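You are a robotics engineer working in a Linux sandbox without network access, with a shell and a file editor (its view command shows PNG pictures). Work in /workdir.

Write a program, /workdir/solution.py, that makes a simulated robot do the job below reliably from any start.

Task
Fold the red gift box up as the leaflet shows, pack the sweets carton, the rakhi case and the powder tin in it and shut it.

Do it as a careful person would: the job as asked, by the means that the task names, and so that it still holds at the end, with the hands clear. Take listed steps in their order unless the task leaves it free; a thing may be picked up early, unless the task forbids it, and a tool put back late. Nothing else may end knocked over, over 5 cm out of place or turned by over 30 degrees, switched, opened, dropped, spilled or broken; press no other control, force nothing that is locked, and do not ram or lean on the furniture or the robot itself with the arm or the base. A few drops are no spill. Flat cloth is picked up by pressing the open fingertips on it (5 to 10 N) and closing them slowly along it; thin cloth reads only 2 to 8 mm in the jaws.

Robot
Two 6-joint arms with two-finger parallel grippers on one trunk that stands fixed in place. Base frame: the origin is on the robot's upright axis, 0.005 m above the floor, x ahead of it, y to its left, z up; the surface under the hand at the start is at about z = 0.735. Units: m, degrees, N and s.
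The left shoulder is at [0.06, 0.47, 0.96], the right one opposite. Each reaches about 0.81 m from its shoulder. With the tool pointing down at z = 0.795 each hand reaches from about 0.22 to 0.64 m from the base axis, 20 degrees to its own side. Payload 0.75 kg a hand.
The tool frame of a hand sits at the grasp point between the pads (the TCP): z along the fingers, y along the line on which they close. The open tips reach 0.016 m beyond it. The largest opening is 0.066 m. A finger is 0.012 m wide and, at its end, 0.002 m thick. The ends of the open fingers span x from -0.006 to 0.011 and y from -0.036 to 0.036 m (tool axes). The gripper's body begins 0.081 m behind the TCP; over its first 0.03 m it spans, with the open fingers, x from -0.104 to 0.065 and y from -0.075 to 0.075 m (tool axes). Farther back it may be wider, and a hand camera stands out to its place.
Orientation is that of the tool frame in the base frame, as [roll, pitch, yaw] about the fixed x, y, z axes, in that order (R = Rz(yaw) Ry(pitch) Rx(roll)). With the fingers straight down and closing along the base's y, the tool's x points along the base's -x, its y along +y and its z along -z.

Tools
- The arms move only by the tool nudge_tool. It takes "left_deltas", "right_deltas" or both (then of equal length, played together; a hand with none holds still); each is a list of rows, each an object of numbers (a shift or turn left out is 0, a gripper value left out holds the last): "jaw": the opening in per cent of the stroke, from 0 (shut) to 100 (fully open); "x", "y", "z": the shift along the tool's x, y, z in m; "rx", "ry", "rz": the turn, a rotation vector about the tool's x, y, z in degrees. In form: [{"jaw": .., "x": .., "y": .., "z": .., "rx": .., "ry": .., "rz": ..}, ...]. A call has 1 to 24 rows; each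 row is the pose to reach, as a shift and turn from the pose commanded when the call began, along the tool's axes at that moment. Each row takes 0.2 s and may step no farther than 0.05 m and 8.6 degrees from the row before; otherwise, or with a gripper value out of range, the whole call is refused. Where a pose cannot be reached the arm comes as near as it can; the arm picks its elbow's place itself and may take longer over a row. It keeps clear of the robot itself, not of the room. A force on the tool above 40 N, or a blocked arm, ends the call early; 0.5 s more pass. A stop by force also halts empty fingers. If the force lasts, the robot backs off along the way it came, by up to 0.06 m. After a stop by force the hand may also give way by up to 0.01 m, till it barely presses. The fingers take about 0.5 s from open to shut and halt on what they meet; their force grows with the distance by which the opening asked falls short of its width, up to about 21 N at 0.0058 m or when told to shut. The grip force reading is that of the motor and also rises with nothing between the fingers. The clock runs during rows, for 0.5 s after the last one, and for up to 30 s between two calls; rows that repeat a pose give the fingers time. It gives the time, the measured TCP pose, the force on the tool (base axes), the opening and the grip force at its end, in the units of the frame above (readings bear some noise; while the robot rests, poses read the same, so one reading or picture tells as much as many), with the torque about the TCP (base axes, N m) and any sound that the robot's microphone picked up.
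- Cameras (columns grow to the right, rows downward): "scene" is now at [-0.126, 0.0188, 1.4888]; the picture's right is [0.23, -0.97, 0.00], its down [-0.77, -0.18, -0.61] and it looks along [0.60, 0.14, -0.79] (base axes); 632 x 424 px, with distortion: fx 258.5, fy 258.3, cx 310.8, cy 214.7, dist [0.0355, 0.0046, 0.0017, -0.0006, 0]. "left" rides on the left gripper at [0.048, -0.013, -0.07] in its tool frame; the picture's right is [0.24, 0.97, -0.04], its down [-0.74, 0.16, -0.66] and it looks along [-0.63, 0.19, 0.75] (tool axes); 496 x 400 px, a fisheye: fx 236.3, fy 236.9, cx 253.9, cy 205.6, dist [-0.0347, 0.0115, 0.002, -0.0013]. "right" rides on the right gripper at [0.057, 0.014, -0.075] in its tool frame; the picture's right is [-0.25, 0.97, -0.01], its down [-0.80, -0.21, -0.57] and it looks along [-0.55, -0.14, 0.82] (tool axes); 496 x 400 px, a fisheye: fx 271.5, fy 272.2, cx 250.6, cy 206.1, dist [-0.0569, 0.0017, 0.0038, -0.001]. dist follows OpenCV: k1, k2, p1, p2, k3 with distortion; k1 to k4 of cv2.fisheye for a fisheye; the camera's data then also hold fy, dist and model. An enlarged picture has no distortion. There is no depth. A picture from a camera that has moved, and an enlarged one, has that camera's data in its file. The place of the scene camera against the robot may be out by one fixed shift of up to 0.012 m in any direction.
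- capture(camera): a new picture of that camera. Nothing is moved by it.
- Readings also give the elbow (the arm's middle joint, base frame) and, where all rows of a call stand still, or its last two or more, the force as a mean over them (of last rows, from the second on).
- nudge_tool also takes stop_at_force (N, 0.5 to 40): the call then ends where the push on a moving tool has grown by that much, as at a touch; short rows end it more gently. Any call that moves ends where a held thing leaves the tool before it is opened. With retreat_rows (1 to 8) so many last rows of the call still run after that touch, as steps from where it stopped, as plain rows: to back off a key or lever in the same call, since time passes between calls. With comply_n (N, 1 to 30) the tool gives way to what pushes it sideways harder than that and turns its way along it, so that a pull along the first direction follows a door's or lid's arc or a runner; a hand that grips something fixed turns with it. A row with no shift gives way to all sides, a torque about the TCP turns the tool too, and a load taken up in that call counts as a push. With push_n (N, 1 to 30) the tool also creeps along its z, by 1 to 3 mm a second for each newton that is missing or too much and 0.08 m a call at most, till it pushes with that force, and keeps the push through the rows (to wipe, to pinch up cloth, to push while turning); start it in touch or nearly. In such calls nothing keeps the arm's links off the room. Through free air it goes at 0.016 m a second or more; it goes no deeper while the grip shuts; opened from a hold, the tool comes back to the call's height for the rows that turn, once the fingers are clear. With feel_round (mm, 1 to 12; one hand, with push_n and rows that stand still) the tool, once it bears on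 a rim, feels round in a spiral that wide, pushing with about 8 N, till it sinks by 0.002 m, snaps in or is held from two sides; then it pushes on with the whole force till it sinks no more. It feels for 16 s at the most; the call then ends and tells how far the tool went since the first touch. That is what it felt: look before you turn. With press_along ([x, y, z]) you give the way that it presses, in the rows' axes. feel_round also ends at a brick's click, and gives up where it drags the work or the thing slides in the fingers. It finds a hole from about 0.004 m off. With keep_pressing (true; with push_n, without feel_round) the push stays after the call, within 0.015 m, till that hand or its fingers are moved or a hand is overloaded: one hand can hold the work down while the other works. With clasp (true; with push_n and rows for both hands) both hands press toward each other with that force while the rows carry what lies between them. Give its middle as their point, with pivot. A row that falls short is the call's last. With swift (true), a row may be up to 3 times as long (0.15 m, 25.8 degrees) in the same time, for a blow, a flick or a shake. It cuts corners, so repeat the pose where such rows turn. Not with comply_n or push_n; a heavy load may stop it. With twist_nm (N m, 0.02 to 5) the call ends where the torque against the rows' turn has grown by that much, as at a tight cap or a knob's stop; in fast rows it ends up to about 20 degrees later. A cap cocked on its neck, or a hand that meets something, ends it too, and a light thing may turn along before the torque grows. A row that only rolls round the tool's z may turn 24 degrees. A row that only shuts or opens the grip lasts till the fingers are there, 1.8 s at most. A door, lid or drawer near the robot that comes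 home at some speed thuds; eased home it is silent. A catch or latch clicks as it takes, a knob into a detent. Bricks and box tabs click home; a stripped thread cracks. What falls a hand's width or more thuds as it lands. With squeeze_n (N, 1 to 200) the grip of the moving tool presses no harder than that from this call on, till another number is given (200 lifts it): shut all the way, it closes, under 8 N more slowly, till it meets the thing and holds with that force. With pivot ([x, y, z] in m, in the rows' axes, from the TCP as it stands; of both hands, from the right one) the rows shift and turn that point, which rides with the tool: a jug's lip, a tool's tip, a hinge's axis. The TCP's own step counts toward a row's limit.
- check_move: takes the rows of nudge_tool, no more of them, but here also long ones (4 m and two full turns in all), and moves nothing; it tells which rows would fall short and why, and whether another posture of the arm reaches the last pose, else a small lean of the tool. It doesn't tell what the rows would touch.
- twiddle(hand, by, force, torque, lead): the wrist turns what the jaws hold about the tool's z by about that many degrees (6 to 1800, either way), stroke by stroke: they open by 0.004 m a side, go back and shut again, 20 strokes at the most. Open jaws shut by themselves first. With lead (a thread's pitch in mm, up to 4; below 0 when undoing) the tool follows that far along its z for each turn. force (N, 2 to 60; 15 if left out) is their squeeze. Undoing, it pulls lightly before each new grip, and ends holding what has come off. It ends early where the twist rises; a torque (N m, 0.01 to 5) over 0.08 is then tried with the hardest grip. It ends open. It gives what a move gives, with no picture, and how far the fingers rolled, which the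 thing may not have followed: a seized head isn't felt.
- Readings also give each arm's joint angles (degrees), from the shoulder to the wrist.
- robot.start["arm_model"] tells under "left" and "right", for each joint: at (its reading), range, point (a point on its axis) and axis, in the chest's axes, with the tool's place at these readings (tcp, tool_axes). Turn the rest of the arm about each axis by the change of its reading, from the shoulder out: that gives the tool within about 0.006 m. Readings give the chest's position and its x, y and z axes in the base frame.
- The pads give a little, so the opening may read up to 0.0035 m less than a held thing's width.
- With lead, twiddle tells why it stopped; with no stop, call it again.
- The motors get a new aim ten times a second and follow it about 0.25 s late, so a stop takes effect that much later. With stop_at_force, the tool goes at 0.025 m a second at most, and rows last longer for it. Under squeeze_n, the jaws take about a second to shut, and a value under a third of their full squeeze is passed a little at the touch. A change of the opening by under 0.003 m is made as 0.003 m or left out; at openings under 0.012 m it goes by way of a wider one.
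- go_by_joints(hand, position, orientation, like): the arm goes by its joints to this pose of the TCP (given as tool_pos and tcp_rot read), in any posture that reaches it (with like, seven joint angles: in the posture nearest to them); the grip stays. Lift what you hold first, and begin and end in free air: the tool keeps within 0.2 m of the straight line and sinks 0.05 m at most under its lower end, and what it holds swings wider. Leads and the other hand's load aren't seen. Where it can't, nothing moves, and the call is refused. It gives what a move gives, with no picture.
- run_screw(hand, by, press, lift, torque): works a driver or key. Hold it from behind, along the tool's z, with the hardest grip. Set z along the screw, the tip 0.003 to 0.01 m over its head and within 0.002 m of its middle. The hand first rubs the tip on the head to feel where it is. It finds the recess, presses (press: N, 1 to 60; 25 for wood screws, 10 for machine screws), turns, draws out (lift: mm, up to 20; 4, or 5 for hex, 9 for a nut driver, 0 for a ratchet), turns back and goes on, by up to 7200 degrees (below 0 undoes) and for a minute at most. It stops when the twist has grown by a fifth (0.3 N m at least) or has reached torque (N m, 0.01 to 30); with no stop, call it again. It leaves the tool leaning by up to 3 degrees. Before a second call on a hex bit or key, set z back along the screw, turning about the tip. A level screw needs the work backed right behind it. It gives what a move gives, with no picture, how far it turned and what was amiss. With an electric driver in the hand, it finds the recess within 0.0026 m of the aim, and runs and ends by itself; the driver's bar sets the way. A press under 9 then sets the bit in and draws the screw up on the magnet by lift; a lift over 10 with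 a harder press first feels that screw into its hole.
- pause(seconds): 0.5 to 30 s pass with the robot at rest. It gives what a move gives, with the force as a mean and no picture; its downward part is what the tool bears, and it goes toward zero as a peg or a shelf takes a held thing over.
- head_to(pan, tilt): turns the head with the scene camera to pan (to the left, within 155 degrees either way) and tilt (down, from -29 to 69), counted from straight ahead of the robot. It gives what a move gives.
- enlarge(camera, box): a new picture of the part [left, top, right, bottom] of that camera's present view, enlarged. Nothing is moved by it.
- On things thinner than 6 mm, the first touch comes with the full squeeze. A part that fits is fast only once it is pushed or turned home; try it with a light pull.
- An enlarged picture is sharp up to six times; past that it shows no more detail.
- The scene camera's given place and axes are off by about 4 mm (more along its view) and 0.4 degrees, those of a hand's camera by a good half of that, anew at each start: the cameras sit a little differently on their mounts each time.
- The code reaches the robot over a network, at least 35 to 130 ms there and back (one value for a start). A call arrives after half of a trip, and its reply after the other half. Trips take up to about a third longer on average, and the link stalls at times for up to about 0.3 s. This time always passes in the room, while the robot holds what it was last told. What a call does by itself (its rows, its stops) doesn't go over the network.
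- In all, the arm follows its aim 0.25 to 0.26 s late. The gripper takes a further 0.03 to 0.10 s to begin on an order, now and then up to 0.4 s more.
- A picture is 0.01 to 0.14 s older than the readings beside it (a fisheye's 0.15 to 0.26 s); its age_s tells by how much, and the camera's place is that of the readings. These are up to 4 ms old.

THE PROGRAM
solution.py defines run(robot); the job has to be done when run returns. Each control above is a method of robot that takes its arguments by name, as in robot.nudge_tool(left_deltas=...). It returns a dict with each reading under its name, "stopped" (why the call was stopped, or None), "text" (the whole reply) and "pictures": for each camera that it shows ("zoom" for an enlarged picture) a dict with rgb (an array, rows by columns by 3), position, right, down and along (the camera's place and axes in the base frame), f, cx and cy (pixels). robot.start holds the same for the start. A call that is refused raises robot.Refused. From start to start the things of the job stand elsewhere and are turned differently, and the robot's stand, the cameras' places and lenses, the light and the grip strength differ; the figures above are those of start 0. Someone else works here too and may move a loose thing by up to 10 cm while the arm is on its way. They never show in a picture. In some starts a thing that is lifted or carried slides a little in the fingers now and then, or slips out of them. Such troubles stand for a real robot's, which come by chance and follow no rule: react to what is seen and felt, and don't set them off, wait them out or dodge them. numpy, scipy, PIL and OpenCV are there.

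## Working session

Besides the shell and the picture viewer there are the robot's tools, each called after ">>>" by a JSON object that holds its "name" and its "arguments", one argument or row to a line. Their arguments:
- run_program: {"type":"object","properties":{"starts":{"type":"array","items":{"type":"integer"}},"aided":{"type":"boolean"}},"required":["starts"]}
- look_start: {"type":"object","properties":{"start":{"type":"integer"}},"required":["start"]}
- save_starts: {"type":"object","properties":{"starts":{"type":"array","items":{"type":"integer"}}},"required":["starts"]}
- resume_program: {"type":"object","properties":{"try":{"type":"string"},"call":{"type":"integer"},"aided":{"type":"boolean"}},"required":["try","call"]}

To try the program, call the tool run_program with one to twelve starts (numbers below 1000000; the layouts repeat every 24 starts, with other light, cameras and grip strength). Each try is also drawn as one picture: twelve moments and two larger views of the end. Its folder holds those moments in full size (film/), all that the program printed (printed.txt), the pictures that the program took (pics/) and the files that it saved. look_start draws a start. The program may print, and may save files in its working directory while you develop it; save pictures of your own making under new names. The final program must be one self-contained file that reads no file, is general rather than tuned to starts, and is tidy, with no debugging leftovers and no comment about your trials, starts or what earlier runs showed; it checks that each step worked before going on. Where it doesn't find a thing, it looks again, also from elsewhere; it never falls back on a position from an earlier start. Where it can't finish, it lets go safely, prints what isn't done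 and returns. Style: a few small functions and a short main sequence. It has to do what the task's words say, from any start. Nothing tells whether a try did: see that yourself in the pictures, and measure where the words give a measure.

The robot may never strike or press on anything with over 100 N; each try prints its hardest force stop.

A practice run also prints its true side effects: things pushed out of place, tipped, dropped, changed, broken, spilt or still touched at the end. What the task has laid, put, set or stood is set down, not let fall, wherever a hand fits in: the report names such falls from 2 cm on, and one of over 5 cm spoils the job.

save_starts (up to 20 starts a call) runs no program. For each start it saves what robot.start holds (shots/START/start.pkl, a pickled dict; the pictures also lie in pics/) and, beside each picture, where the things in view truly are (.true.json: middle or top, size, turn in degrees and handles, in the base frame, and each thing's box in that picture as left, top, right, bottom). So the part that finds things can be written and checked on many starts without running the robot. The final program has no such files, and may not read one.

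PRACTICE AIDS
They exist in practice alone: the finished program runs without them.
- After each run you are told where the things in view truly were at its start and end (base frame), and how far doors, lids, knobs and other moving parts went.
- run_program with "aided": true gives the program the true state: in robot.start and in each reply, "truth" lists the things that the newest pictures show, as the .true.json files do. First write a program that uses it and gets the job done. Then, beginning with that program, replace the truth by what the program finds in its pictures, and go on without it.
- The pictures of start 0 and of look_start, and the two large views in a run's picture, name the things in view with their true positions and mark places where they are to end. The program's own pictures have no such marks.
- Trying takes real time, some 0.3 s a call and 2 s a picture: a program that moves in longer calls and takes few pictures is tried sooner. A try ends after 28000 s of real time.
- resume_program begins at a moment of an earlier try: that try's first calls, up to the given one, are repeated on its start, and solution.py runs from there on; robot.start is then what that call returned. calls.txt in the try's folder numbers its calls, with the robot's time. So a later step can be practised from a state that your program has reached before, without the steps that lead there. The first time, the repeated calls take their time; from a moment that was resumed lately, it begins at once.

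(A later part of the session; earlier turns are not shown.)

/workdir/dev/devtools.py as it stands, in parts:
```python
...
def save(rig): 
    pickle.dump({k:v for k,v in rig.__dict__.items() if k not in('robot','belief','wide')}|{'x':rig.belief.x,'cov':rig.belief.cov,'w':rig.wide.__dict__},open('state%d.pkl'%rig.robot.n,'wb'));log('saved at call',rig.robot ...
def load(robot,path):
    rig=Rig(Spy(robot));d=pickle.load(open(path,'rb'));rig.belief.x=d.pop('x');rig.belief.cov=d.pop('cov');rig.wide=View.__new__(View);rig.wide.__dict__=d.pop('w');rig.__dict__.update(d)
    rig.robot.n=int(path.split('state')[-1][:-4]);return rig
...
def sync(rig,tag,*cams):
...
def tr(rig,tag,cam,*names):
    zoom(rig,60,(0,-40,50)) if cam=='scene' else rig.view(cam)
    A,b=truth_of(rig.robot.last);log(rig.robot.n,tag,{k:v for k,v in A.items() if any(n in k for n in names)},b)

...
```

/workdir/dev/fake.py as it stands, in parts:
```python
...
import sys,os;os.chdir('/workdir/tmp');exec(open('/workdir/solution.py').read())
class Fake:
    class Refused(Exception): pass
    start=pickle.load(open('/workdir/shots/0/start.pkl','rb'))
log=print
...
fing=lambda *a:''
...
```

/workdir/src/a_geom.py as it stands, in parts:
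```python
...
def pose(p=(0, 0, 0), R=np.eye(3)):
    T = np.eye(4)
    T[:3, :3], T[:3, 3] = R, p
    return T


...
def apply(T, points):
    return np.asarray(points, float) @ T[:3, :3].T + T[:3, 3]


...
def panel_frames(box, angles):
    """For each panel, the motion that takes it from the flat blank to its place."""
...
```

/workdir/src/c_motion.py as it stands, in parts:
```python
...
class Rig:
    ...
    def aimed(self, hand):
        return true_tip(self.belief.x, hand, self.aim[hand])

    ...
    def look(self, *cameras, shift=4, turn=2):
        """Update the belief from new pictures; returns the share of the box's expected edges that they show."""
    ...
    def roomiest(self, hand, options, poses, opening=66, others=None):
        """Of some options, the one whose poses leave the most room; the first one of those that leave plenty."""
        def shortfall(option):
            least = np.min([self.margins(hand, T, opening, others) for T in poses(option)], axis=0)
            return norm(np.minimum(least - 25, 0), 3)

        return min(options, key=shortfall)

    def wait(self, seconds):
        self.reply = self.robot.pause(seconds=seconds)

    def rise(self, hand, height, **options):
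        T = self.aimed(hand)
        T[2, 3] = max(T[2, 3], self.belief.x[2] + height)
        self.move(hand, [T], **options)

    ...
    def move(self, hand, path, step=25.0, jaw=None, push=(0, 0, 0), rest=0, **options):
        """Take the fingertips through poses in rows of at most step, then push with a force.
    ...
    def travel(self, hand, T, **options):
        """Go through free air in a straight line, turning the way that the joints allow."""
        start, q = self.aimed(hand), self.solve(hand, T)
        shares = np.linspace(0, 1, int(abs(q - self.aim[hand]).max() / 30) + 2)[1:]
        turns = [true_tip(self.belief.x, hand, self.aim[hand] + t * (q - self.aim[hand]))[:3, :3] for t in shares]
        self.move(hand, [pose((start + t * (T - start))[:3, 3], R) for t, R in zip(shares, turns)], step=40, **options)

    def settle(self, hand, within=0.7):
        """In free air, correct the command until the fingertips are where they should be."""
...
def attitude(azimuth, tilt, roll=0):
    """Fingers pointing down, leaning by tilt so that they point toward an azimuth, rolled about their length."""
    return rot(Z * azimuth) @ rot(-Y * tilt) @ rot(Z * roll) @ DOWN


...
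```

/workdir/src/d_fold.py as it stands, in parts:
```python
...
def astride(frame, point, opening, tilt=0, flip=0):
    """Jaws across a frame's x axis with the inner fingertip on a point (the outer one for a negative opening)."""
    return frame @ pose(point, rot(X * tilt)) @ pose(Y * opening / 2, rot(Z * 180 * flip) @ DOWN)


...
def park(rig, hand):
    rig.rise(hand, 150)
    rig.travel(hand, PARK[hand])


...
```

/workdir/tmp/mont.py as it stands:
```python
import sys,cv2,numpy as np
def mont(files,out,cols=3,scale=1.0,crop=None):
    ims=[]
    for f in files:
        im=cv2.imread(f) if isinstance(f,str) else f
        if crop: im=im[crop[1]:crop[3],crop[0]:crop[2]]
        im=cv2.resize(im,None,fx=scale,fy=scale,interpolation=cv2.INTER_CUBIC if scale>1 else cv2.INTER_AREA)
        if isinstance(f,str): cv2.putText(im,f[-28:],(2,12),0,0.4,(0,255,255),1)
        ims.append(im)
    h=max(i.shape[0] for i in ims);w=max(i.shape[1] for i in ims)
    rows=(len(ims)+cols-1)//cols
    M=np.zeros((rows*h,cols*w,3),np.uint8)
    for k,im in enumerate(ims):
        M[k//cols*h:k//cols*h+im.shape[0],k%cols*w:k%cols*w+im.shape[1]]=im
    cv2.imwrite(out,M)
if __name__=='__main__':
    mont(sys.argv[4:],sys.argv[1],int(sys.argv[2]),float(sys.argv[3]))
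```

View /workdir/tmp/m.png

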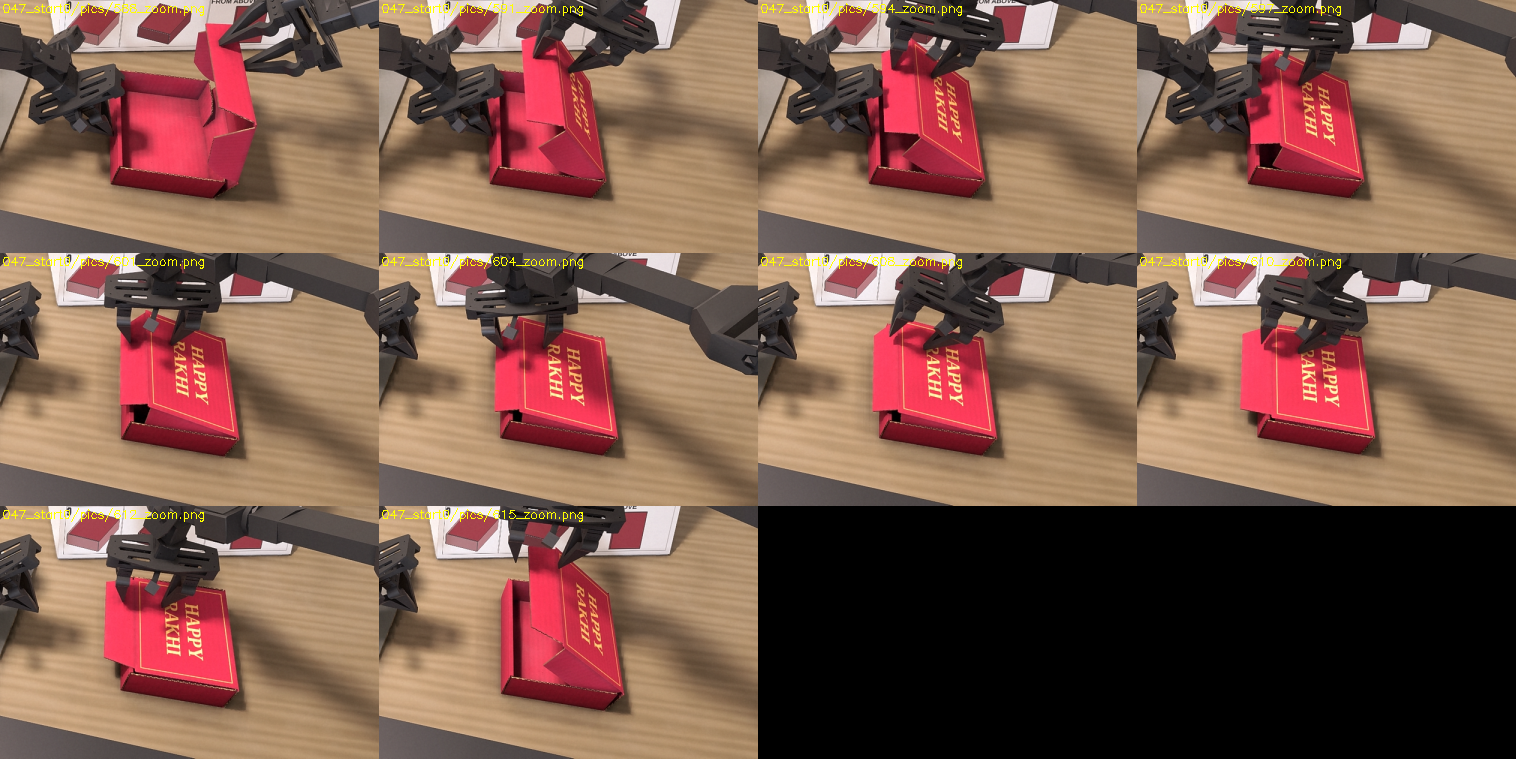

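```bash
cd /workdir
cat > dev/e3.py <<'E'
N=('back wall','back','lid','flap')
def run(robot):
    rig=load(robot,'/workdir/runs/047_start0/state529.pkl');bel=rig.belief;B=bel.box
    h='right';rig.wait(5);rig.move(h,[B@pose((0,-40,90))@inv(B)@rig.aimed(h)]);rig.move(h,[B@pose((-20,-130,170),attitude(90,35,0))],jaw=50,rest=1)
    sync(rig,'released','scene',h);B=bel.box
    rig.move(h,[B@pose((-20,-110,40),attitude(90,35,0))]);rig.move(h,[B@pose((-20,-76.5,38),attitude(90,35,0))],step=6);sync(rig,'backed','scene',h);B=bel.box;save(rig)
    h='left';W=32
    def vee(l,f,out=0,r=26):
        p=apply(panel_frames(np.eye(4),{'back':90,'lid':l,'flap':f})['flap'],(-20,-269-r,0))
        return astride(B,p,-W,min(-35,90-l-np.degrees(np.arcsin(r*np.sin(np.radians(f))/W))),0)@pose(-out*Z)
    A=bel.angles;l,f=A['lid'],A['flap']
    rig.rise(h,170);rig.travel(h,vee(l,f,40),jaw=W,squeeze_n=200)
    for S in([(l,f),(58,f+3),(65,f+5)],[(66,85),(67,109)],[(72,109),(77,105)]):
        rig.move(h,[vee(*s) for s in S],step=6);tr(rig,S[-1],'scene',*N);log(fing(rig,h))
    save(rig)
    def top(l): return astride(B,apply(panel_frames(np.eye(4),{'back':90,'lid':l})['lid'],(-20,-269+18,0)),40,-35,0)
    rig.move(h,[top(77)],step=6,jaw=[40]);tr(rig,'B off','scene',*N);log(fing(rig,h))
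    rig.move(h,[top(90)],step=5);tr(rig,'down','scene',*N);log(fing(rig,h))
    rig.move(h,[top(90)],step=5,push=-20*Z,rest=3);tr(rig,'pressed','scene',*N);log(fing(rig,h))
    rig.rise(h,150);park(rig,'right');rig.wait(5);tr(rig,'free','scene',*N);save(rig)
E
./mk dev/e3.py; python3 dev/fake.py | grep .
```

```text
Traceback (most recent call last):
  File "/workdir/dev/fake.py", line 25, in <module>
    try: run(Fake())
         ~~~^^^^^^^^
  File "<string>", line 802, in run
  File "/workdir/dev/fake.py", line 18, in <lambda>
    Rig.send=send;Rig.look=lambda *a,**k:1;Rig.wait=lambda r,s:setattr(Fake,'t',Fake.t+s);tr=tell=sync=save=lambda *a,**k:0
                                                                                ^^^^^^
AttributeError: type object 'Fake' has no attribute 't'
```

>>> {"name": "resume_program", "arguments": {
  "try": "047_start0",
  "call": 529,
  "aided": true
}}

```text
start 0: the program crashed; ended at 833 s after 7 calls; force stops 0; side effects: gift is still touched; gift front is still touched; gift lid is still touched; gift flap is still touched; gift left side is still touched; picture: runs/048_start0/film.png
truly, at the start (base frame, m): red gift box middle [0.392, -0.141, 0.736], turned -170.0 degrees; sweets carton middle [0.325, 0.17, 0.755], turned 86.0 degrees; red gift box inside top [0.392, -0.143, 0.737], turned -170.0 degrees; rakhi case middle [0.399, 0.114, 0.754], turned 105.0 degrees; powder tin middle [0.504, 0.105, 0.755], turned 9.0 degrees; small project board middle [0.41, 0.135, 0.741], turned 84.0 degrees; red gift box back wall middle [0.41, -0.241, 0.736], turned to 0.0 degrees (shut 90.0, open 0.0); red gift box inner wall middle [0.364, 0.013, 0.736], turned to -0.0 degrees (shut 90.0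, open 0.0); red gift box lid middle [0.427, -0.336, 0.736], turned to -0.0 degrees (shut 90.0, open 0.0); red gift box wall top middle [0.369, -0.014, 0.736], turned to -0.1 degrees (shut 90.0, open 0.0); red gift box left back ear middle [0.524, -0.219, 0.736], turned to 0.0 degrees (shut 90.0, open 0.0); red gift box right back ear middle [0.295, -0.26, 0.736], turned to 0.0 degrees (shut 90.0, open 0.0); red gift box front wall middle [0.374, -0.042, 0.736], turned to 0.0 degrees (shut 90.0, open 0.0); red gift box left side middle [0.507, -0.121, 0.736], turned to 0.1 degrees (shut 90.0, open 0.0); red gift box left lid wing middle [0.533, -0.321, 0.736], turned to 0.0 degrees (shut 90.0, open 0.0); red gift box right side middle [0.277, -0.162, 0.736], turned to -0.0 degrees (shut 90.0, open 0.0)
truly, at the end (base frame, m): red gift box middle [0.291, -0.018, 0.774], turned -141.0 degrees; sweets carton middle [0.323, 0.169, 0.754], turned 84.0 degrees; red gift box inside top [0.292, -0.02, 0.775], turned -141.0 degrees; rakhi case middle [0.395, 0.112, 0.753], turned 103.0 degrees; powder tin middle [0.5, 0.103, 0.753], turned 8.0 degrees; red gift box left side middle [0.364, 0.029, 0.811], turned to 90.0 degrees (shut 90.0, open 0.0); red gift box lid flap middle [0.451, -0.223, 0.807], turned to 70.4 degrees (shut 90.0, open 0.0); red gift box right lid wing middle [0.336, -0.225, 0.773], turned to 69.0 degrees (shut 90.0, open 0.0); red gift box lid middle [0.412, -0.165, 0.767], turned to 15.5 degrees (shut 90.0, open 0.0); red gift box left back ear middle [0.39, -0.04, 0.78], turned to 84.7 degrees (shut 90.0, open 0.0); red gift box inner wall middle [0.25, 0.021, 0.823], turned to 87.3 degrees (shut 90.0, open 0.0); red gift box wall top middle [0.252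, 0.014, 0.848], turned to 91.9 degrees (shut 90.0, open 0.0); red gift box front wall middle [0.247, 0.024, 0.825], turned to 89.5 degrees (shut 90.0, open 0.0); small project board middle [0.407, 0.131, 0.74], turned 82.0 degrees; red gift box back wall middle [0.354, -0.091, 0.748], turned to 20.9 degrees (shut 90.0, open 0.0); red gift box left lid wing middle [0.477, -0.11, 0.799], turned to 84.5 degrees (shut 90.0, open 0.0)
truly, parts that move: red gift box back wall turns from 90 (shut) to 0 (open) degrees: 0 at the start, 0 to 90.5 on the way, 20.9 at the end; red gift box inner wall turns from 90 (shut) to 0 (open) degrees: -0 at the start, -0 to 87.3 on the way, 87.3 at the end; red gift box lid turns from 90 (shut) to 0 (open) degrees: -0 at the start, -0 to 65.3 on the way, 15.5 at the end; red gift box wall top turns from 90 (shut) to 0 (open) degrees: -0.1 at the start, -0.1 to 93.2 on the way, 91.9 at the end; red gift box left back ear turns from 90 (shut) to 0 (open) degrees: 0 at the start, 0 to 90 on the way, 84.7 at the end; red gift box right back ear turns from 90 (shut) to 0 (open) degrees: 0 at the start, 0 to 86.5 on the way, 86 at the end; red gift box front wall turns from 90 (shut) to 0 (open) degrees: 0 at the start, 0 to 89.5 on the way, 89.5 at the end; red gift box left side turns from 90 (shut) to 0 (open) degrees: 0.1 at the start, 0.1 to 90.1 on the way, 90 at the end
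Traceback (most recent call last):
  File "solution.py", line 804, in run
    rig.move(h,[B@pose((-20,-110,40),attitude(90,35,0))]);rig.move(h,[B@pose((-20,-76.5,38),attitude(90,35,0))],step=6);sync(rig,'backed','scene',h);B=bel.box;save(rig)
                                                          ~~~~~~~~^^^^^^^^^^^^^^^^^^^^^^^^^^^^^^^^^^^^^^^^^^^^^^^^^^^^^
  File "solution.py", line 505, in move
    self.send(hand, rows + rows[-1:] * rest, options)
    ~~~~~~~~~^^^^^^^^^^^^^^^^^^^^^^^^^^^^^^^^^^^^^^^^
  File "solution.py", line 547, in send
    raise Failed(why)
<run_path>.Failed: stopped in row 7 (right hand): the arm was blocked (hand on something outside); the commanded pose is now the measured one
```

```bash
cd /workdir && ./lg | sed 's/front 9[^ ]* rim [^ ]* inner [^ ]*//;s/np.float64//' | cut -c1-330; python3 tmp/mont.py tmp/m.png 4 0.6 $(ls runs/048_start0/pics/*zoom.png | tail -8)
```

```text
534 released share 0.42 {flap (56.8, 58), ffe (89.6, 89), rim (91.9, 91), nwing (85.6, 84), front (89.5, 94), inner (87.3, 87), lid (26.8, 25), fs (89.5, 88), fwing (84.6, 85), nbe (86.0, 86), nfe (89.6, 90)} ([0.347, -0.119, 0.742], 25.0, 5) [ 345. -124. 23.7]
 !! 536 stopped in row 7 (right hand) the arm was blocked (hand on something outs); the commanded pose is now the measured one
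```

```bash
cd /workdir && python3 tmp/mont.py tmp/m.png 2 0.9 $(ls runs/048_start0/pics/*.png | tail -2); sed -i 's/^class Fake:/class Fake:\n    t=0/' dev/fake.py
```

```text
(no output)
```

View /workdir/tmp/m.png

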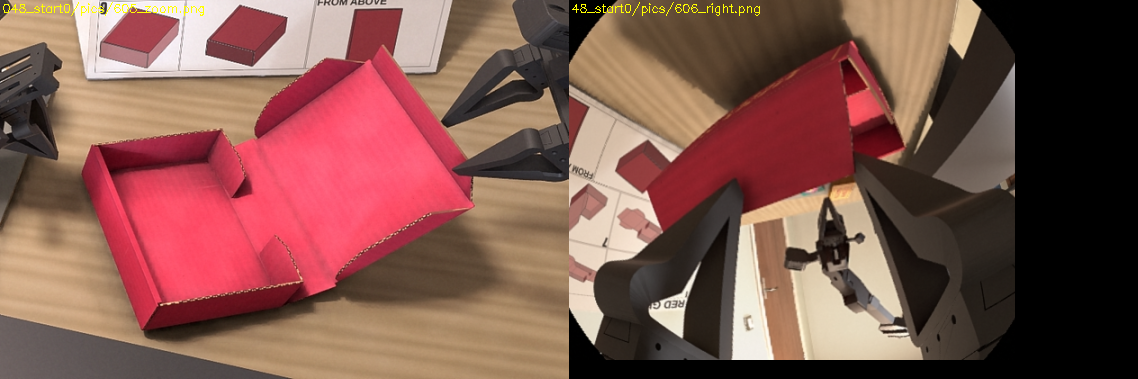

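```bash
cd /workdir
cat > dev/e3.py <<'E'
N=('back','lid','flap')
def run(robot):
    rig=load(robot,'/workdir/runs/046_start0/state511.pkl');bel=rig.belief;B=bel.box
    def pin(z): return B@pose((-50,70,z),attitude(-80,45,90))
    h='left';rig.rise(h,70);rig.travel(h,pin(68));rig.settle(h,1);rig.move(h,[pin(53.5)],step=4,push=-12*Z);log(fing(rig,h))
    h='right';W=58
    def vee(b,l,f,out=0,r=27):
        p=apply(panel_frames(np.eye(4),{'back':b,'lid':l,'flap':f})['flap'],(45,-269-r,0))
        return astride(B,p,-W,min(50,180-b-l-np.degrees(np.arcsin(r*np.sin(np.radians(f))/W))),way)@pose(-out*Z)
    def poses(k):
        nonlocal way;way=k;return [vee(37,16,60),vee(90,78,100)]
    way=0;way=rig.roomiest(h,(0,1),poses)
    A=bel.angles;b,l,f=A['back'],A['lid'],A['flap']
    rig.travel(h,vee(b,l,f,40),jaw=W,squeeze_n=200)
    for S in([(b,l,f),(54,24,f+5),(72,32,f+5),(82,37,f+3),(89,42,f+3),(90,50,f+5)],[(90,55,85),(89,60,100),(88,65,112)],[(88,71,112)],[(88,75,112),(89,78,106)]):
        rig.move(h,[vee(*s) for s in S],step=8);tr(rig,S[-1],'scene',*N);log(fing(rig,h))
    save(rig)
    def top(l,t): return astride(B,apply(panel_frames(np.eye(4),{'back':90,'lid':l})['lid'],(45,-269+60,0)),W,t,way)
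    rig.move(h,[top(78,15)],step=8);tr(rig,'B off','scene',*N)
    rig.move('left',[pin(60),pose((-30,150,60))@pin(60)])
    rig.move(h,[top(90,3)],step=5);tr(rig,'down','scene',*N);log(fing(rig,h));save(rig)
    rig.move(h,[top(90,-1)],step=5,push=-15*Z,rest=3);tr(rig,'pressed','scene',*N);log(fing(rig,h))
    rig.rise(h,200);rig.wait(5);tr(rig,'free','scene',*N);save(rig)
E
./mk dev/e3.py; python3 dev/fake.py | grep .
```

```text
  tight left 3 wrist line ['run803', 'travel512'] [-50.  70.  68.] [-60.1  45.2  80.  -48.   15.1 -30.3]
  tight left -0 wrist line ['<module>26', 'run803'] [-50.   70.   53.5] [-60.1  46.9  79.9 -52.4  14.1 -25.7]
  tight right 3 arm line ['<module>26', 'run814'] [45.  34.6 64.6] [ 44.9  46.2  66.7 -10.   75.5  43.3]
  tight left -1 wrist line ['<module>26', 'run818'] [-72.8 221.3 120. ] [-52.3  18.5 117.9 -86.2  16.2  14.7]
time 35.59999999999998
```

```bash
cd /workdir && sed -i 's/attitude(-80,45,90)/attitude(-65,36,90)/;s/(-50,70,z)/(-55,70,z)/;s/(45,-269/(50,-269/g' dev/e3.py; ./mk dev/e3.py; python3 dev/fake.py | grep .;  sed -i 's/attitude(-65,36,90)/attitude(-65,36,0)/' dev/e3.py; ./mk dev/e3.py; python3 dev/fake.py | grep .
```

```text
  tight left -5 wrist line ['<module>26', 'run818'] [-77.8 221.3 120. ] [-59.5  17.4 114.   -6.9  11.6 -80.5]
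time 37.399999999999984
  tight left -4 wrist line ['<module>26', 'run818'] [-77.8 221.3 120. ] [-59.9  17.5 113.5  -5.6  12.    7.9]
time 37.399999999999984
```

```bash
cd /workdir && sed -i 's/attitude(-65,36,0)/attitude(-65,36,90)/;s/pose((-30,150,60))/pose((-30,60,40))/' dev/e3.py; ./mk dev/e3.py; python3 dev/fake.py | grep .
```

```text
time 36.79999999999998
```

>>> {"name": "resume_program", "arguments": {
  "try": "046_start0",
  "call": 511,
  "aided": true
}}

```text
start 0: the program ran to its end; ended at 836 s after 26 calls; force stops 0; side effects: none; picture: runs/049_start0/film.png
truly, at the start (base frame, m): red gift box middle [0.392, -0.141, 0.736], turned -170.0 degrees; sweets carton middle [0.325, 0.17, 0.755], turned 86.0 degrees; red gift box inside top [0.392, -0.143, 0.737], turned -170.0 degrees; rakhi case middle [0.399, 0.114, 0.754], turned 105.0 degrees; powder tin middle [0.504, 0.105, 0.755], turned 9.0 degrees; small project board middle [0.41, 0.135, 0.741], turned 84.0 degrees; red gift box back wall middle [0.41, -0.241, 0.736], turned to 0.0 degrees (shut 90.0, open 0.0); red gift box inner wall middle [0.364, 0.013, 0.736], turned to -0.0 degrees (shut 90.0, open 0.0); red gift box lid middle [0.427, -0.336, 0.736], turned to -0.0 degrees (shut 90.0, open 0.0); red gift box wall top middle [0.369, -0.014, 0.736], turned to -0.1 degrees (shut 90.0, open 0.0); red gift box left back ear middle [0.524, -0.219, 0.736], turned to 0.0 degrees (shut 90.0, open 0.0); red gift box right back ear middle [0.295, -0.26, 0.736], turned to 0.0 degrees (shut 90.0, open 0.0); red gift box front wall middle [0.374, -0.042, 0.736], turned to 0.0 degrees (shut 90.0, open 0.0); red gift box left side middle [0.507, -0.121, 0.736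], turned to 0.1 degrees (shut 90.0, open 0.0); red gift box left lid wing middle [0.533, -0.321, 0.736], turned to 0.0 degrees (shut 90.0, open 0.0); red gift box right side middle [0.277, -0.162, 0.736], turned to -0.0 degrees (shut 90.0, open 0.0)
truly, at the end (base frame, m): red gift box middle [0.392, -0.181, 0.736], turned -178.0 degrees; sweets carton middle [0.323, 0.169, 0.754], turned 84.0 degrees; red gift box inside top [0.393, -0.182, 0.737], turned -178.0 degrees; rakhi case middle [0.395, 0.112, 0.753], turned 103.0 degrees; powder tin middle [0.5, 0.103, 0.753], turned 8.0 degrees; red gift box right front ear middle [0.328, -0.111, 0.762], turned to 89.6 degrees (shut 90.0, open 0.0); red gift box wall top middle [0.39, -0.109, 0.788], turned to 91.9 degrees (shut 90.0, open 0.0); red gift box front wall middle [0.39, -0.106, 0.762], turned to 89.5 degrees (shut 90.0, open 0.0); red gift box inner wall middle [0.39, -0.112, 0.762], turned to 87.3 degrees (shut 90.0, open 0.0); red gift box lid flap middle [0.39, -0.115, 0.76], turned to 85.2 degrees (shut 90.0, open 0.0); red gift box right side middle [0.301, -0.185, 0.762], turned to 89.8 degrees (shut 90.0, open 0.0); red gift box right lid wing middle [0.304, -0.188, 0.764], turned to 88.1 degrees (shut 90.0, open 0.0); red gift box lid middle [0.393, -0.187, 0.785], turned to 94.7 degrees (shut 90.0, open 0.0); red gift box left lid wing middle [0.481, -0.18, 0.764], turned to 88.1 degrees (shut 90.0, open 0.0); red gift box left side middle [0.484, -0.178, 0.762], turned to 89.6 degrees (shut 90.0, open 0.0); red gift box left back ear middle [0.459, -0.251, 0.762], turned to 89.5 degrees (shut 90.0, open 0.0)
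truly, parts that move: red gift box back wall turns from 90 (shut) to 0 (open) degrees: 0 at the start, 0 to 87.8 on the way, 87.8 at the end; red gift box inner wall turns from 90 (shut) to 0 (open) degrees: -0 at the start, -0 to 87.3 on the way, 87.3 at the end; red gift box lid turns from 90 (shut) to 0 (open) degrees: -0 at the start, -0 to 94.7 on the way, 94.7 at the end; red gift box wall top turns from 90 (shut) to 0 (open) degrees: -0.1 at the start, -0.1 to 93.2 on the way, 91.9 at the end; red gift box left back ear turns from 90 (shut) to 0 (open) degrees: 0 at the start, 0 to 90 on the way, 89.5 at the end; red gift box right back ear turns from 90 (shut) to 0 (open) degrees: 0 at the start, 0 to 90 on the way, 90 at the end; red gift box front wall turns from 90 (shut) to 0 (open) degrees: 0 at the start, 0 to 89.5 on the way, 89.5 at the end; red gift box left side turns from 90 (shut) to 0 (open) degrees: 0.1 at the start, 0.1 to 89.6 on the way, 89.6 at the end
```

```bash
cd /workdir && ./lg | sed 's/front 9[^ ]* rim [^ ]* inner [^ ]*//;s/np.float64//' | cut -c1-330; python3 tmp/mont.py tmp/m.png 4 0.6 $(ls runs/049_start0/pics/*zoom.png | tail -8)
```

```text
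[-56. 70.7 54. ] [-56. 70.7 54. ] w0.0 F11.7 [ 4 -9 11]
521 (90, 50, (67.60610850967444)) {flap 70.5, lid 48.5} ([0.397, -0.178, 0.736], 3.0, 0)
[ 53.9 58. 133.6] [ 53.6 1.5 118.9] w58.4 F0.5 [-9 -6 0]
523 (88, 65, 112) {flap 98.7, lid 68.5} ([0.397, -0.178, 0.736], 3.0, 0)
[53.8 57.6 93.1] [54. -0.8 91.1] w58.4 F1.1 [-6 -4 4]
525 (88, 71, 112) {flap 102.7, lid 73.8} ([0.397, -0.178, 0.736], 3.0, 0)
[53.5 60.5 78.8] [53.5 1.9 82.8] w58.8 F1.5 [-7 -5 2]
527 (89, 78, 106) {flap 98.4, lid 81.6} ([0.397, -0.179, 0.736], 3.0, 0)
[53.3 65. 57.3] [53.3 8.1 70.5] w58.4 F0.8 [-9 -8 2]
saved at call 527
529 B off {flap 95.7, lid 80.8} ([0.397, -0.179, 0.736], 3.0, 0)
532 down {lid 93.0, flap 86.9, fbe 89.5, back 87.7} ([0.397, -0.179, 0.736], 3.0, 0)
[54.1 65.1 55.9] [54.1 6.8 52.8] w58.4 F0.1 [-8 -8 2]
saved at call 532
534 pressed {lid 94.7, flap 85.1, fbe 89.5, back 87.8} ([0.394, -0.18, 0.736], 3.0, 0)
[51.2 63.3 48.5] [51.3 5.6 49.9] w57.7 F0.1 [2 2 9]
537 free {flap 85.2, lid 94.7, fbe 89.5} ([0.392, -0.181, 0.736], 2.0, 0)
saved at call 537
```

View /workdir/tmp/m.png

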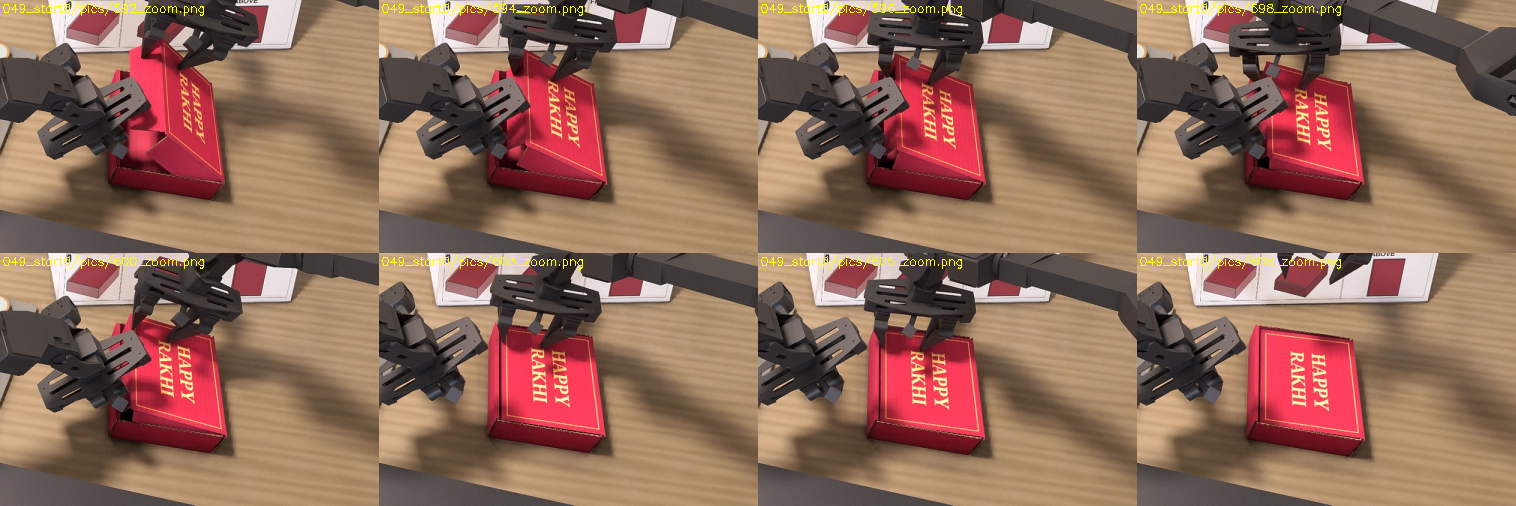

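```bash
cd /workdir
cp dev/e3.py dev/shut049.py; cat tmp/lay.py; python3 tmp/lay.py
```

```text
import sys;sys.path.insert(0,'tmp')
from cal import *
ims=[]
for i in range(12):
    s=pickle.load(open('shots/%d/start.pkl'%i,'rb'));pic=s['pictures']['scene'];k=400
    xs=np.arange(.9,.1,-1/k);ys=np.arange(.55,-.8,-1/k);P=np.zeros((len(xs),len(ys),3));P[...,0]=xs[:,None];P[...,1]=ys;P[...,2]=.745
    im=samp(pic['rgb'],project(pic,apply(inv(campose(pic)),P)))[...,::-1].copy()
    for y,c in((.47,(255,0,0)),(-.47,(0,160,0))):
        for r in(.6,.73): cv2.circle(im,(int((.55-y)*k),int((.9-.06)*k)),int(r*k),c)
    cv2.putText(im,str(i),(5,25),0,.8,(0,0,0),2);ims.append(im)
mont(ims,'tmp/m.png',3,1)
```

View /workdir/tmp/m.png

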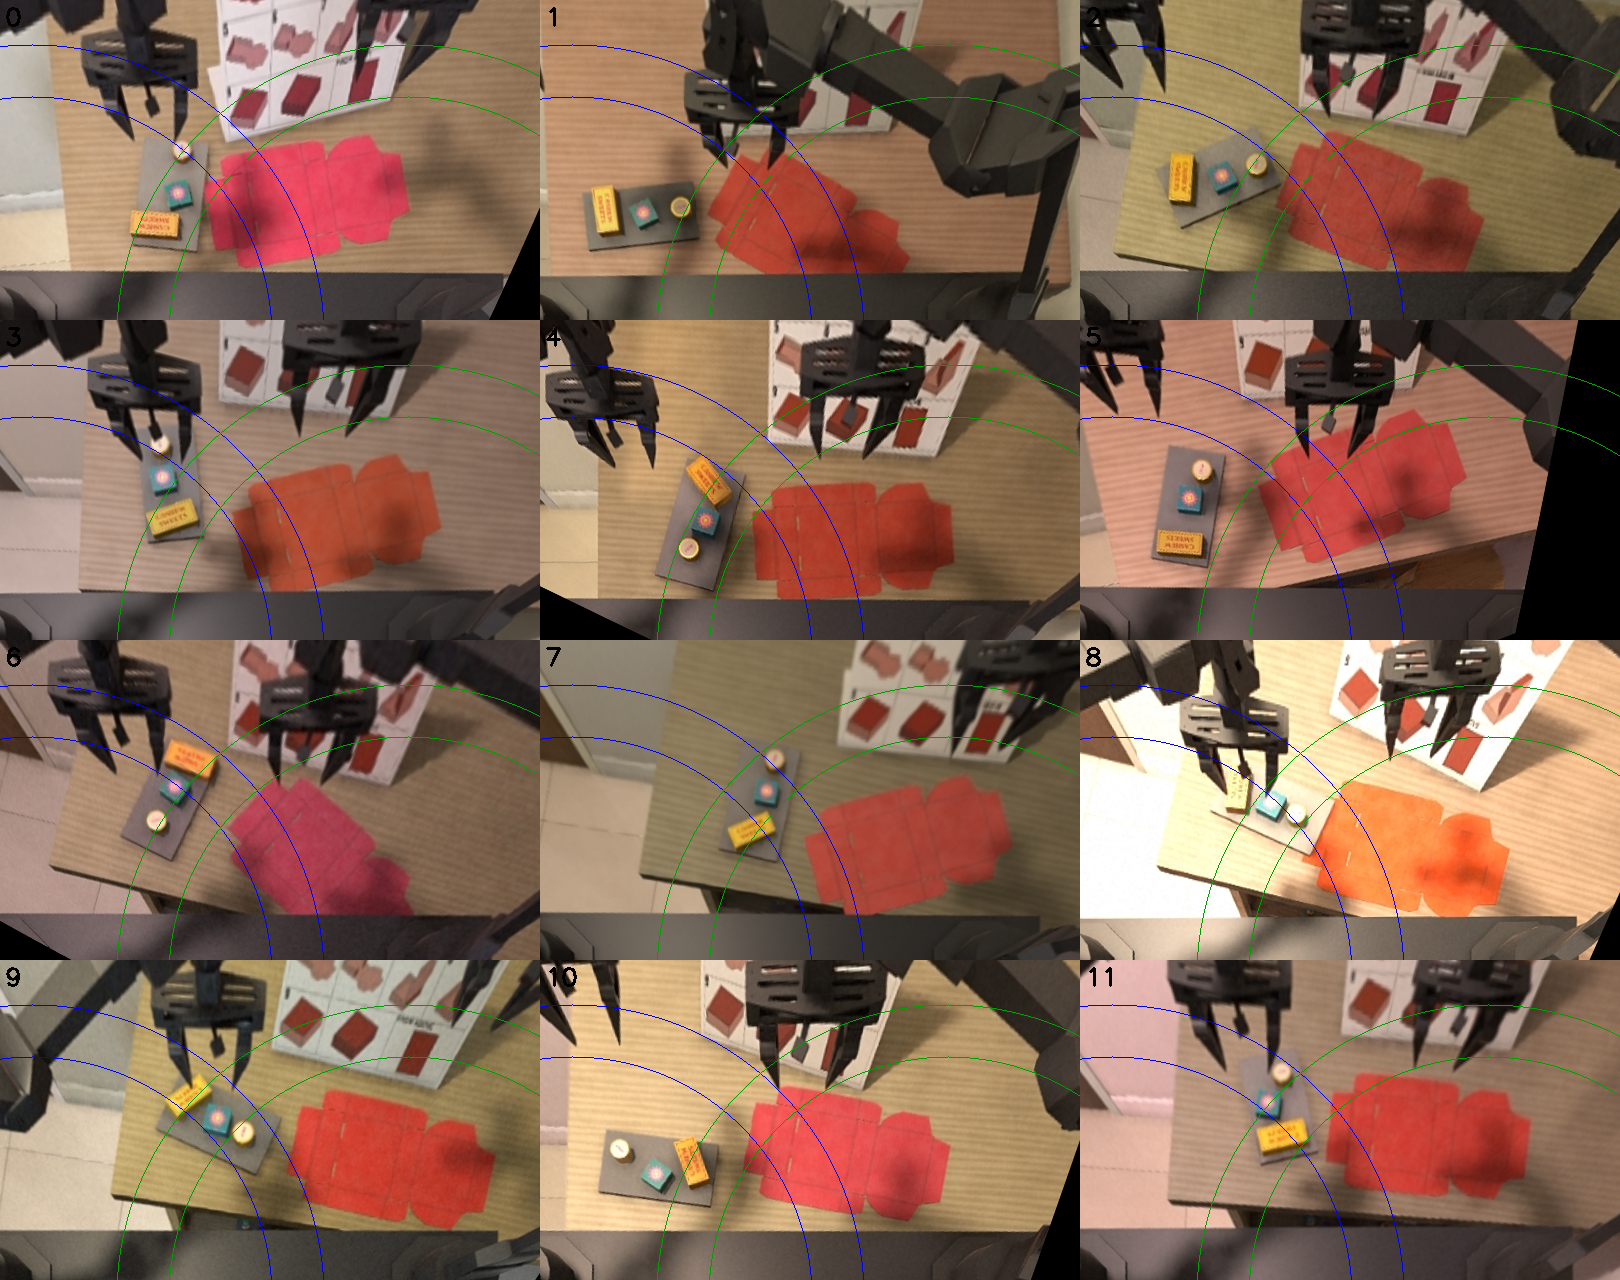

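```bash
cd /workdir && f(){ ./lg $1 | sed -E 's/(nfe|ffe|ns|fs) [0-9.-]+,? ?//g;s/\(\[0\.([0-9]+), -0\.([0-9]+), 0\.([0-9]+)\]/(\1 \2 \3/' | cut -c1-150 | paste -sd' ' | sed -E 's/ ([0-9]{3} [^0-9]|[0-9]{3} [0-9]+ \{)/\n\1/g'; }; f 038 | tail -7; f 040; f 042; f 043; sed -n '/^Rig.look,Rig.view/,$p' runs/040_start0/solution.py | tail -n +2
```

```text
294 (83, 130, 42) {inner 26.1, rim 4.9, front 89.9, } (388 204 736, 1.0, 0) [-45.5 81.2 70.2] [-45.4 57.8 89.6] w30.4 F0.1 [-8 15 2]
296 (85, 160, 38) {inner 49.8, rim 9.0, front 90.3, } (388 204 736, 1.0, 0) [-45.7 77.2 48. ] [-45.5 44.3 76.4] w43.4 F1.0 [-7 11 6]
298 (86, 180, 34) {rim 11.5, inner 63.0, front 90.3, } (388 204 736, 1.0, 0) [-45.8 76. 38.2] [-45.6 43.1 67. ] w43.7 F0.8 [-4 6 6]
300 (87, 200, 30) {rim 11.5, inner 81.5, front 90.7, } (388 204 736, 1.0, 0) [-45.3 75.5 31.5] [-45.3 47.3 56.1] w37.4 F1.7 [ 2 -2 7]
302 (87, 220, 27) {rim 8.4, inner 96.3, front 89.7, } (388 204 736, 1.0, 0) [-45.5 76.1 33.2] [-45.5 54. 52.6] w29.4 F5.2 [ 9 -13 -1]
304 (87, 235, 25) {rim 7.6, inner 101.1, front 89.9, } (388 204 736, 1.0, 0) [-45.2 76. 37. ] [-45.1 58.1 52.7] w23.8 F8.8 [ 8 -14 0] saved at call 304
306 free {rim 7.5, inner 105.4, front 89.9, } (388 205 736, 1.0, 0) saved at call 306
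[stopped, text, time_s, left_tool_pos, left_tcp_rot, left_force, left_moment, left_grip_width, left_grasp_force, left_joint angles, left_elbow, right_ [stopped, text, every row is in reach, truth, pictures] every row is in reach  !!
331 right hand would fall short row 1 (row 1 joint 5 at its end (1 is at the shoulder); short by 0.561 m and 0.0 degrees; no clear posture reaches right hand would fall short row 1 (row 1 joint 5 at its end (1 is at the shoulder); short by 0.561 m and 0.0 degrees; no clear posture reaches the las down [62.9 95.4 31.1] [62.9 67.1 30. ] w28.3 F0.5 [-5 -6 4]
333 down {inner 106.4, rim 36.0, front 88.1, } (394 185 737, 0.0, 1) shut [63.3 84.1 29.6] [63.3 78.8 29.4] w5.3 F21.4 [-7 -7 2]
335 shut {rim 53.3, inner 126.1, front 90.5, } (394 195 737, 0.0, 0) time_s 518.9 left_tool_pos [0.2945, 0.3987, 1.0174] left_tcp_rot [-179.6, 1.0, 179.5] left_force [0.2, 0.2, -1.5] left_mean force [-0.27, 0.64, -1.65] left_moment [-0.17, -0.17, 0.01] left_grip_width 0.0448 left_grasp_force 0.1 left_joint angles [16.8, -21.6, 0.0, 120.0, 0.1, 80.6, 16.2] left_elbow [0.0069, 0.4858, 1.2609] right_tool_pos [0.4528, -0.1213, 0.7797] right_tcp_rot [177.0, 3.3, -177.8] right_force [-6.6, -6.7, 2.3] right_mean force [-7.0, -6.14, 2.18] right_moment [0.12, -0.09, -0.02] right_grip_width 0.0053 right_grasp_force 21.4 right_joint angles [41.5, 44.4, 0.0, 76.5, 0.4, 54.7, 38.9] right_elbow [0.249, -0.303, 1.1329] right joints allow a turn about the tools z of [130.0, -210.0] chest position [0.0002, -0.0001, 0.96] chest axes [[1.0, 0.0, 0.0], [0.0, 1.0, 0.0], [0.0, 0.0, 1.0]] head pan, tilt [13.1, 52.2] d [64.3 85. 28.3] [64.2 79.7 28.1] w5.3 F20.7 [-8 -7 10]
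337 d {rim 54.0, inner 125.4, front 90.5, } (395 194 736, 0.0, 0) d [67. 87.6 27.8] [67. 82.3 27.6] w5.3 F20.8 [-10 -9 20]
339 d {rim 54.6, inner 124.9, front 90.5, } (398 192 736, 1.0, 0)
341 w {rim 55.1, inner 124.5, front 90.5, } (398 192 736, 1.0, 0) open [66.3 92.8 28.3] [66.3 76.1 27.6] w16.8 F1.0 [-6 -5 0]
343 open {rim 44.3, inner 115.2, front 89.4, } (398 188 736, 1.0, 0) shut [67.1 89.9 28.3] [67.1 81.1 27.9] w8.8 F3.1 [4 4 1]
345 shut {rim 48.8, inner 125.4, front 90.4, } (398 19 736, 1.0, 0) saved at call 345
[67.1 89.9 28.3] [67.1 81.1 27.9] w8.8 F3.1 [4 4 1]
347 (jaw, 0, {}) {rim 48.8, inner 125.4, front 90.4, } (398 19 736, 1.0, 0) [67.1 89.4 28.5] [67.1 81. 28.1] w8.4 F2.4 [3 4 0]
349 (jaw, 0, {squeeze_n 8}) {rim 54.0, inner 125.5, front 90.5, } (398 192 736, 1.0, 0) [66.6 87.6 28.5] [66.6 82. 28.2] w5.6 F9.5 [-4 -4 0]
356 3 {rim 55.0, inner 124.5, front 90.5, } (398 192 736, 1.0, 0) [-54.6 70.3 52.1] [-54.6 70.3 52.1] w0.0 F11.8 [ 4 -6 5]
358 8 {rim 55.2, inner 124.4, front 90.5, } (398 192 736, 1.0, 0) [-54.8 70.7 51.9] [-54.8 70.7 51.9] w0.0 F12.3 [ 4 -6 7]
360 14 {rim 55.9, inner 123.7, front 90.4, } (397 192 737, 1.0, 1) [-55.1 71.8 52.1] [-55.1 71.8 52.1] w0.0 F12.1 [ 2 -2 12]
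362 20 {rim 58.2, inner 121.5, front 90.3, } (397 192 737, 1.0, 1) [-55.1 71.8 51.8] [-55.1 71.8 51.8] w0.0 F11.8 [ 2 -2 21]
364 26 {rim 62.9, inner 117.0, front 90.1, } (397 191 737, 1.0, 1) [-55.2 71.8 51.2] [-55.2 71.8 51.2] w0.0 F11.8 [ 0 2 28] saved at call 364
366 (jaw, 10, {}) {rim 83.1, inner 87.1, front 89.1, } (398 19 736, 1.0, 0) [66.7 91.5 28.3] [66.7 80. 27.7] w11.5 F3.5 [-6 -5 -1]
368 (jaw, 0, {squeeze_n 8}) {rim 83.1, inner 87.0, front 89.1, } (398 19 736, 1.0, 0) [66.6 91.3 28.3] [66.6 80.2 27.8] w11.2 F8.1 [-6 -5 0]
369 pressed {rim 83.1, inner 87.0, front 89.1, } (398 19 736, 1.0, 0)
371 left off {rim 72.4, inner 107.8, front 90.1, } (395 189 736, 0.0, 0)
373 (jaw, 25, {}) {inner 91.6, rim 56.7, front 88.0, } (395 183 736, 1.0, 0) [64.2 99.4 28.8] [64.2 74.2 27.8] w25.2 F0.1 [-7 -5 1]
374 open {inner 91.6, rim 56.7, front 88.0, } (395 183 736, 1.0, 0) saved at call 374
366 (jaw, 9, {}) {rim 83.1, inner 87.1, front 89.2, } (398 19 736, 1.0, 0) [66.7 91.3 28.4] [66.7 80.1 27.9] w11.2 F7.7 [-4 -3 0]
368 (jaw, 0, {squeeze_n 25}) {rim 82.4, inner 88.1, front 89.2, } (398 19 736, 1.0, 0) [66.7 91. 28.4] [66.8 80.5 27.9] w10.5 F21.1 [-3 -3 0]
370 18 {rim 79.6, inner 91.8, front 89.6, } (398 19 736, 1.0, 0) [-55.1 71.8 50.2] [-55.1 71.8 50.2] w0.0 F12.2 [0 1 8]
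372 12 {rim 72.2, inner 108.0, front 90.0, } (397 191 736, 1.0, 0) [-55.4 71.2 51.1] [-55.4 71.2 51.1] w0.0 F12.3 [-2 4 7]
374 6 {rim 71.7, inner 108.6, front 90.4, } (397 191 736, 1.0, 0) [-55.5 71.1 51.2] [-55.5 71.1 51.2] w0.0 F11.5 [-2 2 1]
376 26 {rim 74.3, inner 106.0, front 90.3, } (397 191 736, 1.0, 0) [-55.9 71.1 50.4] [-55.9 71.1 50.4] w0.0 F11.9 [-3 6 30] saved at call
376  !!
377 heard click, click
378 (jaw, 8, {}) {rim 92.7, inner 87.8, front 89.5, } (397 191 736, 0.0, 0) [65.4 89.8 28.7] [65.4 82.5 28.4] w7.3 F0.1 [-6 -5 -1]
380 (jaw, 0, {squeeze_n 25}) {rim 92.8, inner 87.7, front 89.5, } (397 191 736, 0.0, 0) [65.5 89.2 28.7] [65.5 83.3 28.4] w5.9 F20.8 [1 2 1]
381 pressed {rim 92.8, inner 87.7, front 89.5, } (397 191 736, 0.0, 0)
383 left off {rim 91.8, front 90.3, } (394 188 736, 0.0, 0)
385 (jaw, 25, {}) {rim 90.2, front 89.5, } (394 188 736, 0.0, 0) [65.6 98.8 28.7] [65.5 74. 27.6] w24.8 F0.0 [-5 -4 0]
386 open {rim 90.2, front 89.5, } (394 188 736, 0.0, 0) saved at call 386
def run(robot):
    rig=load(robot,'/workdir/runs/039_start0/state329.pkl');h='right';N=('front','rim','inner','side');r=rig.robot
    def raw(tag,rows,**k):
        rig.reply=r.nudge_tool(right_deltas=rows,**k);log(tag,fing(rig,h));tr(rig,tag,h,*N)
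    log(list(robot.start.keys()))
    c=r.check_move(right_deltas=[{'z':-0.001}]);log(list(c.keys()),c['text'])
    c=r.check_move(right_deltas=[{'z':-0.9}]);log(c['text'])
    raw('down',[{'z':.006},{'z':.012},{'z':.016}])
    raw('shut',[{'jaw':0}]*4,squeeze_n=200);log(rig.reply['text'])
    raw('d',[{'z':.004},{'z':.008}])
    raw('d',[{'z':.004},{'z':.008}])
    rig.wait(4);tr(rig,'w',h,*N)
    raw('open',[{'jaw':25}]*3)
    raw('shut',[{'jaw':0}]*4)
    save(rig)
```

```bash
cd /workdir
ls runs/026_start0/pics | head -5; python3 tmp/mont.py tmp/m.png 1 2 $(ls runs/026_start0/pics/*scene.png | tail -1)
```

```text
054_zoom.json
054_zoom.png
055_right.json
055_right.png
061_zoom.jsonls: cannot access 'runs/026_start0/pics/*scene.png': No such file or directory
Traceback (most recent call last):
  File "/workdir/tmp/mont.py", line 17, in <module>
    mont(sys.argv[4:],sys.argv[1],int(sys.argv[2]),float(sys.argv[3]))
    ~~~~^^^^^^^^^^^^^^^^^^^^^^^^^^^^^^^^^^^^^^^^^^^^^^^^^^^^^^^^^^^^^^
  File "/workdir/tmp/mont.py", line 10, in mont
    h=max(i.shape[0] for i in ims);w=max(i.shape[1] for i in ims)
ValueError: max() iterable argument is empty
```

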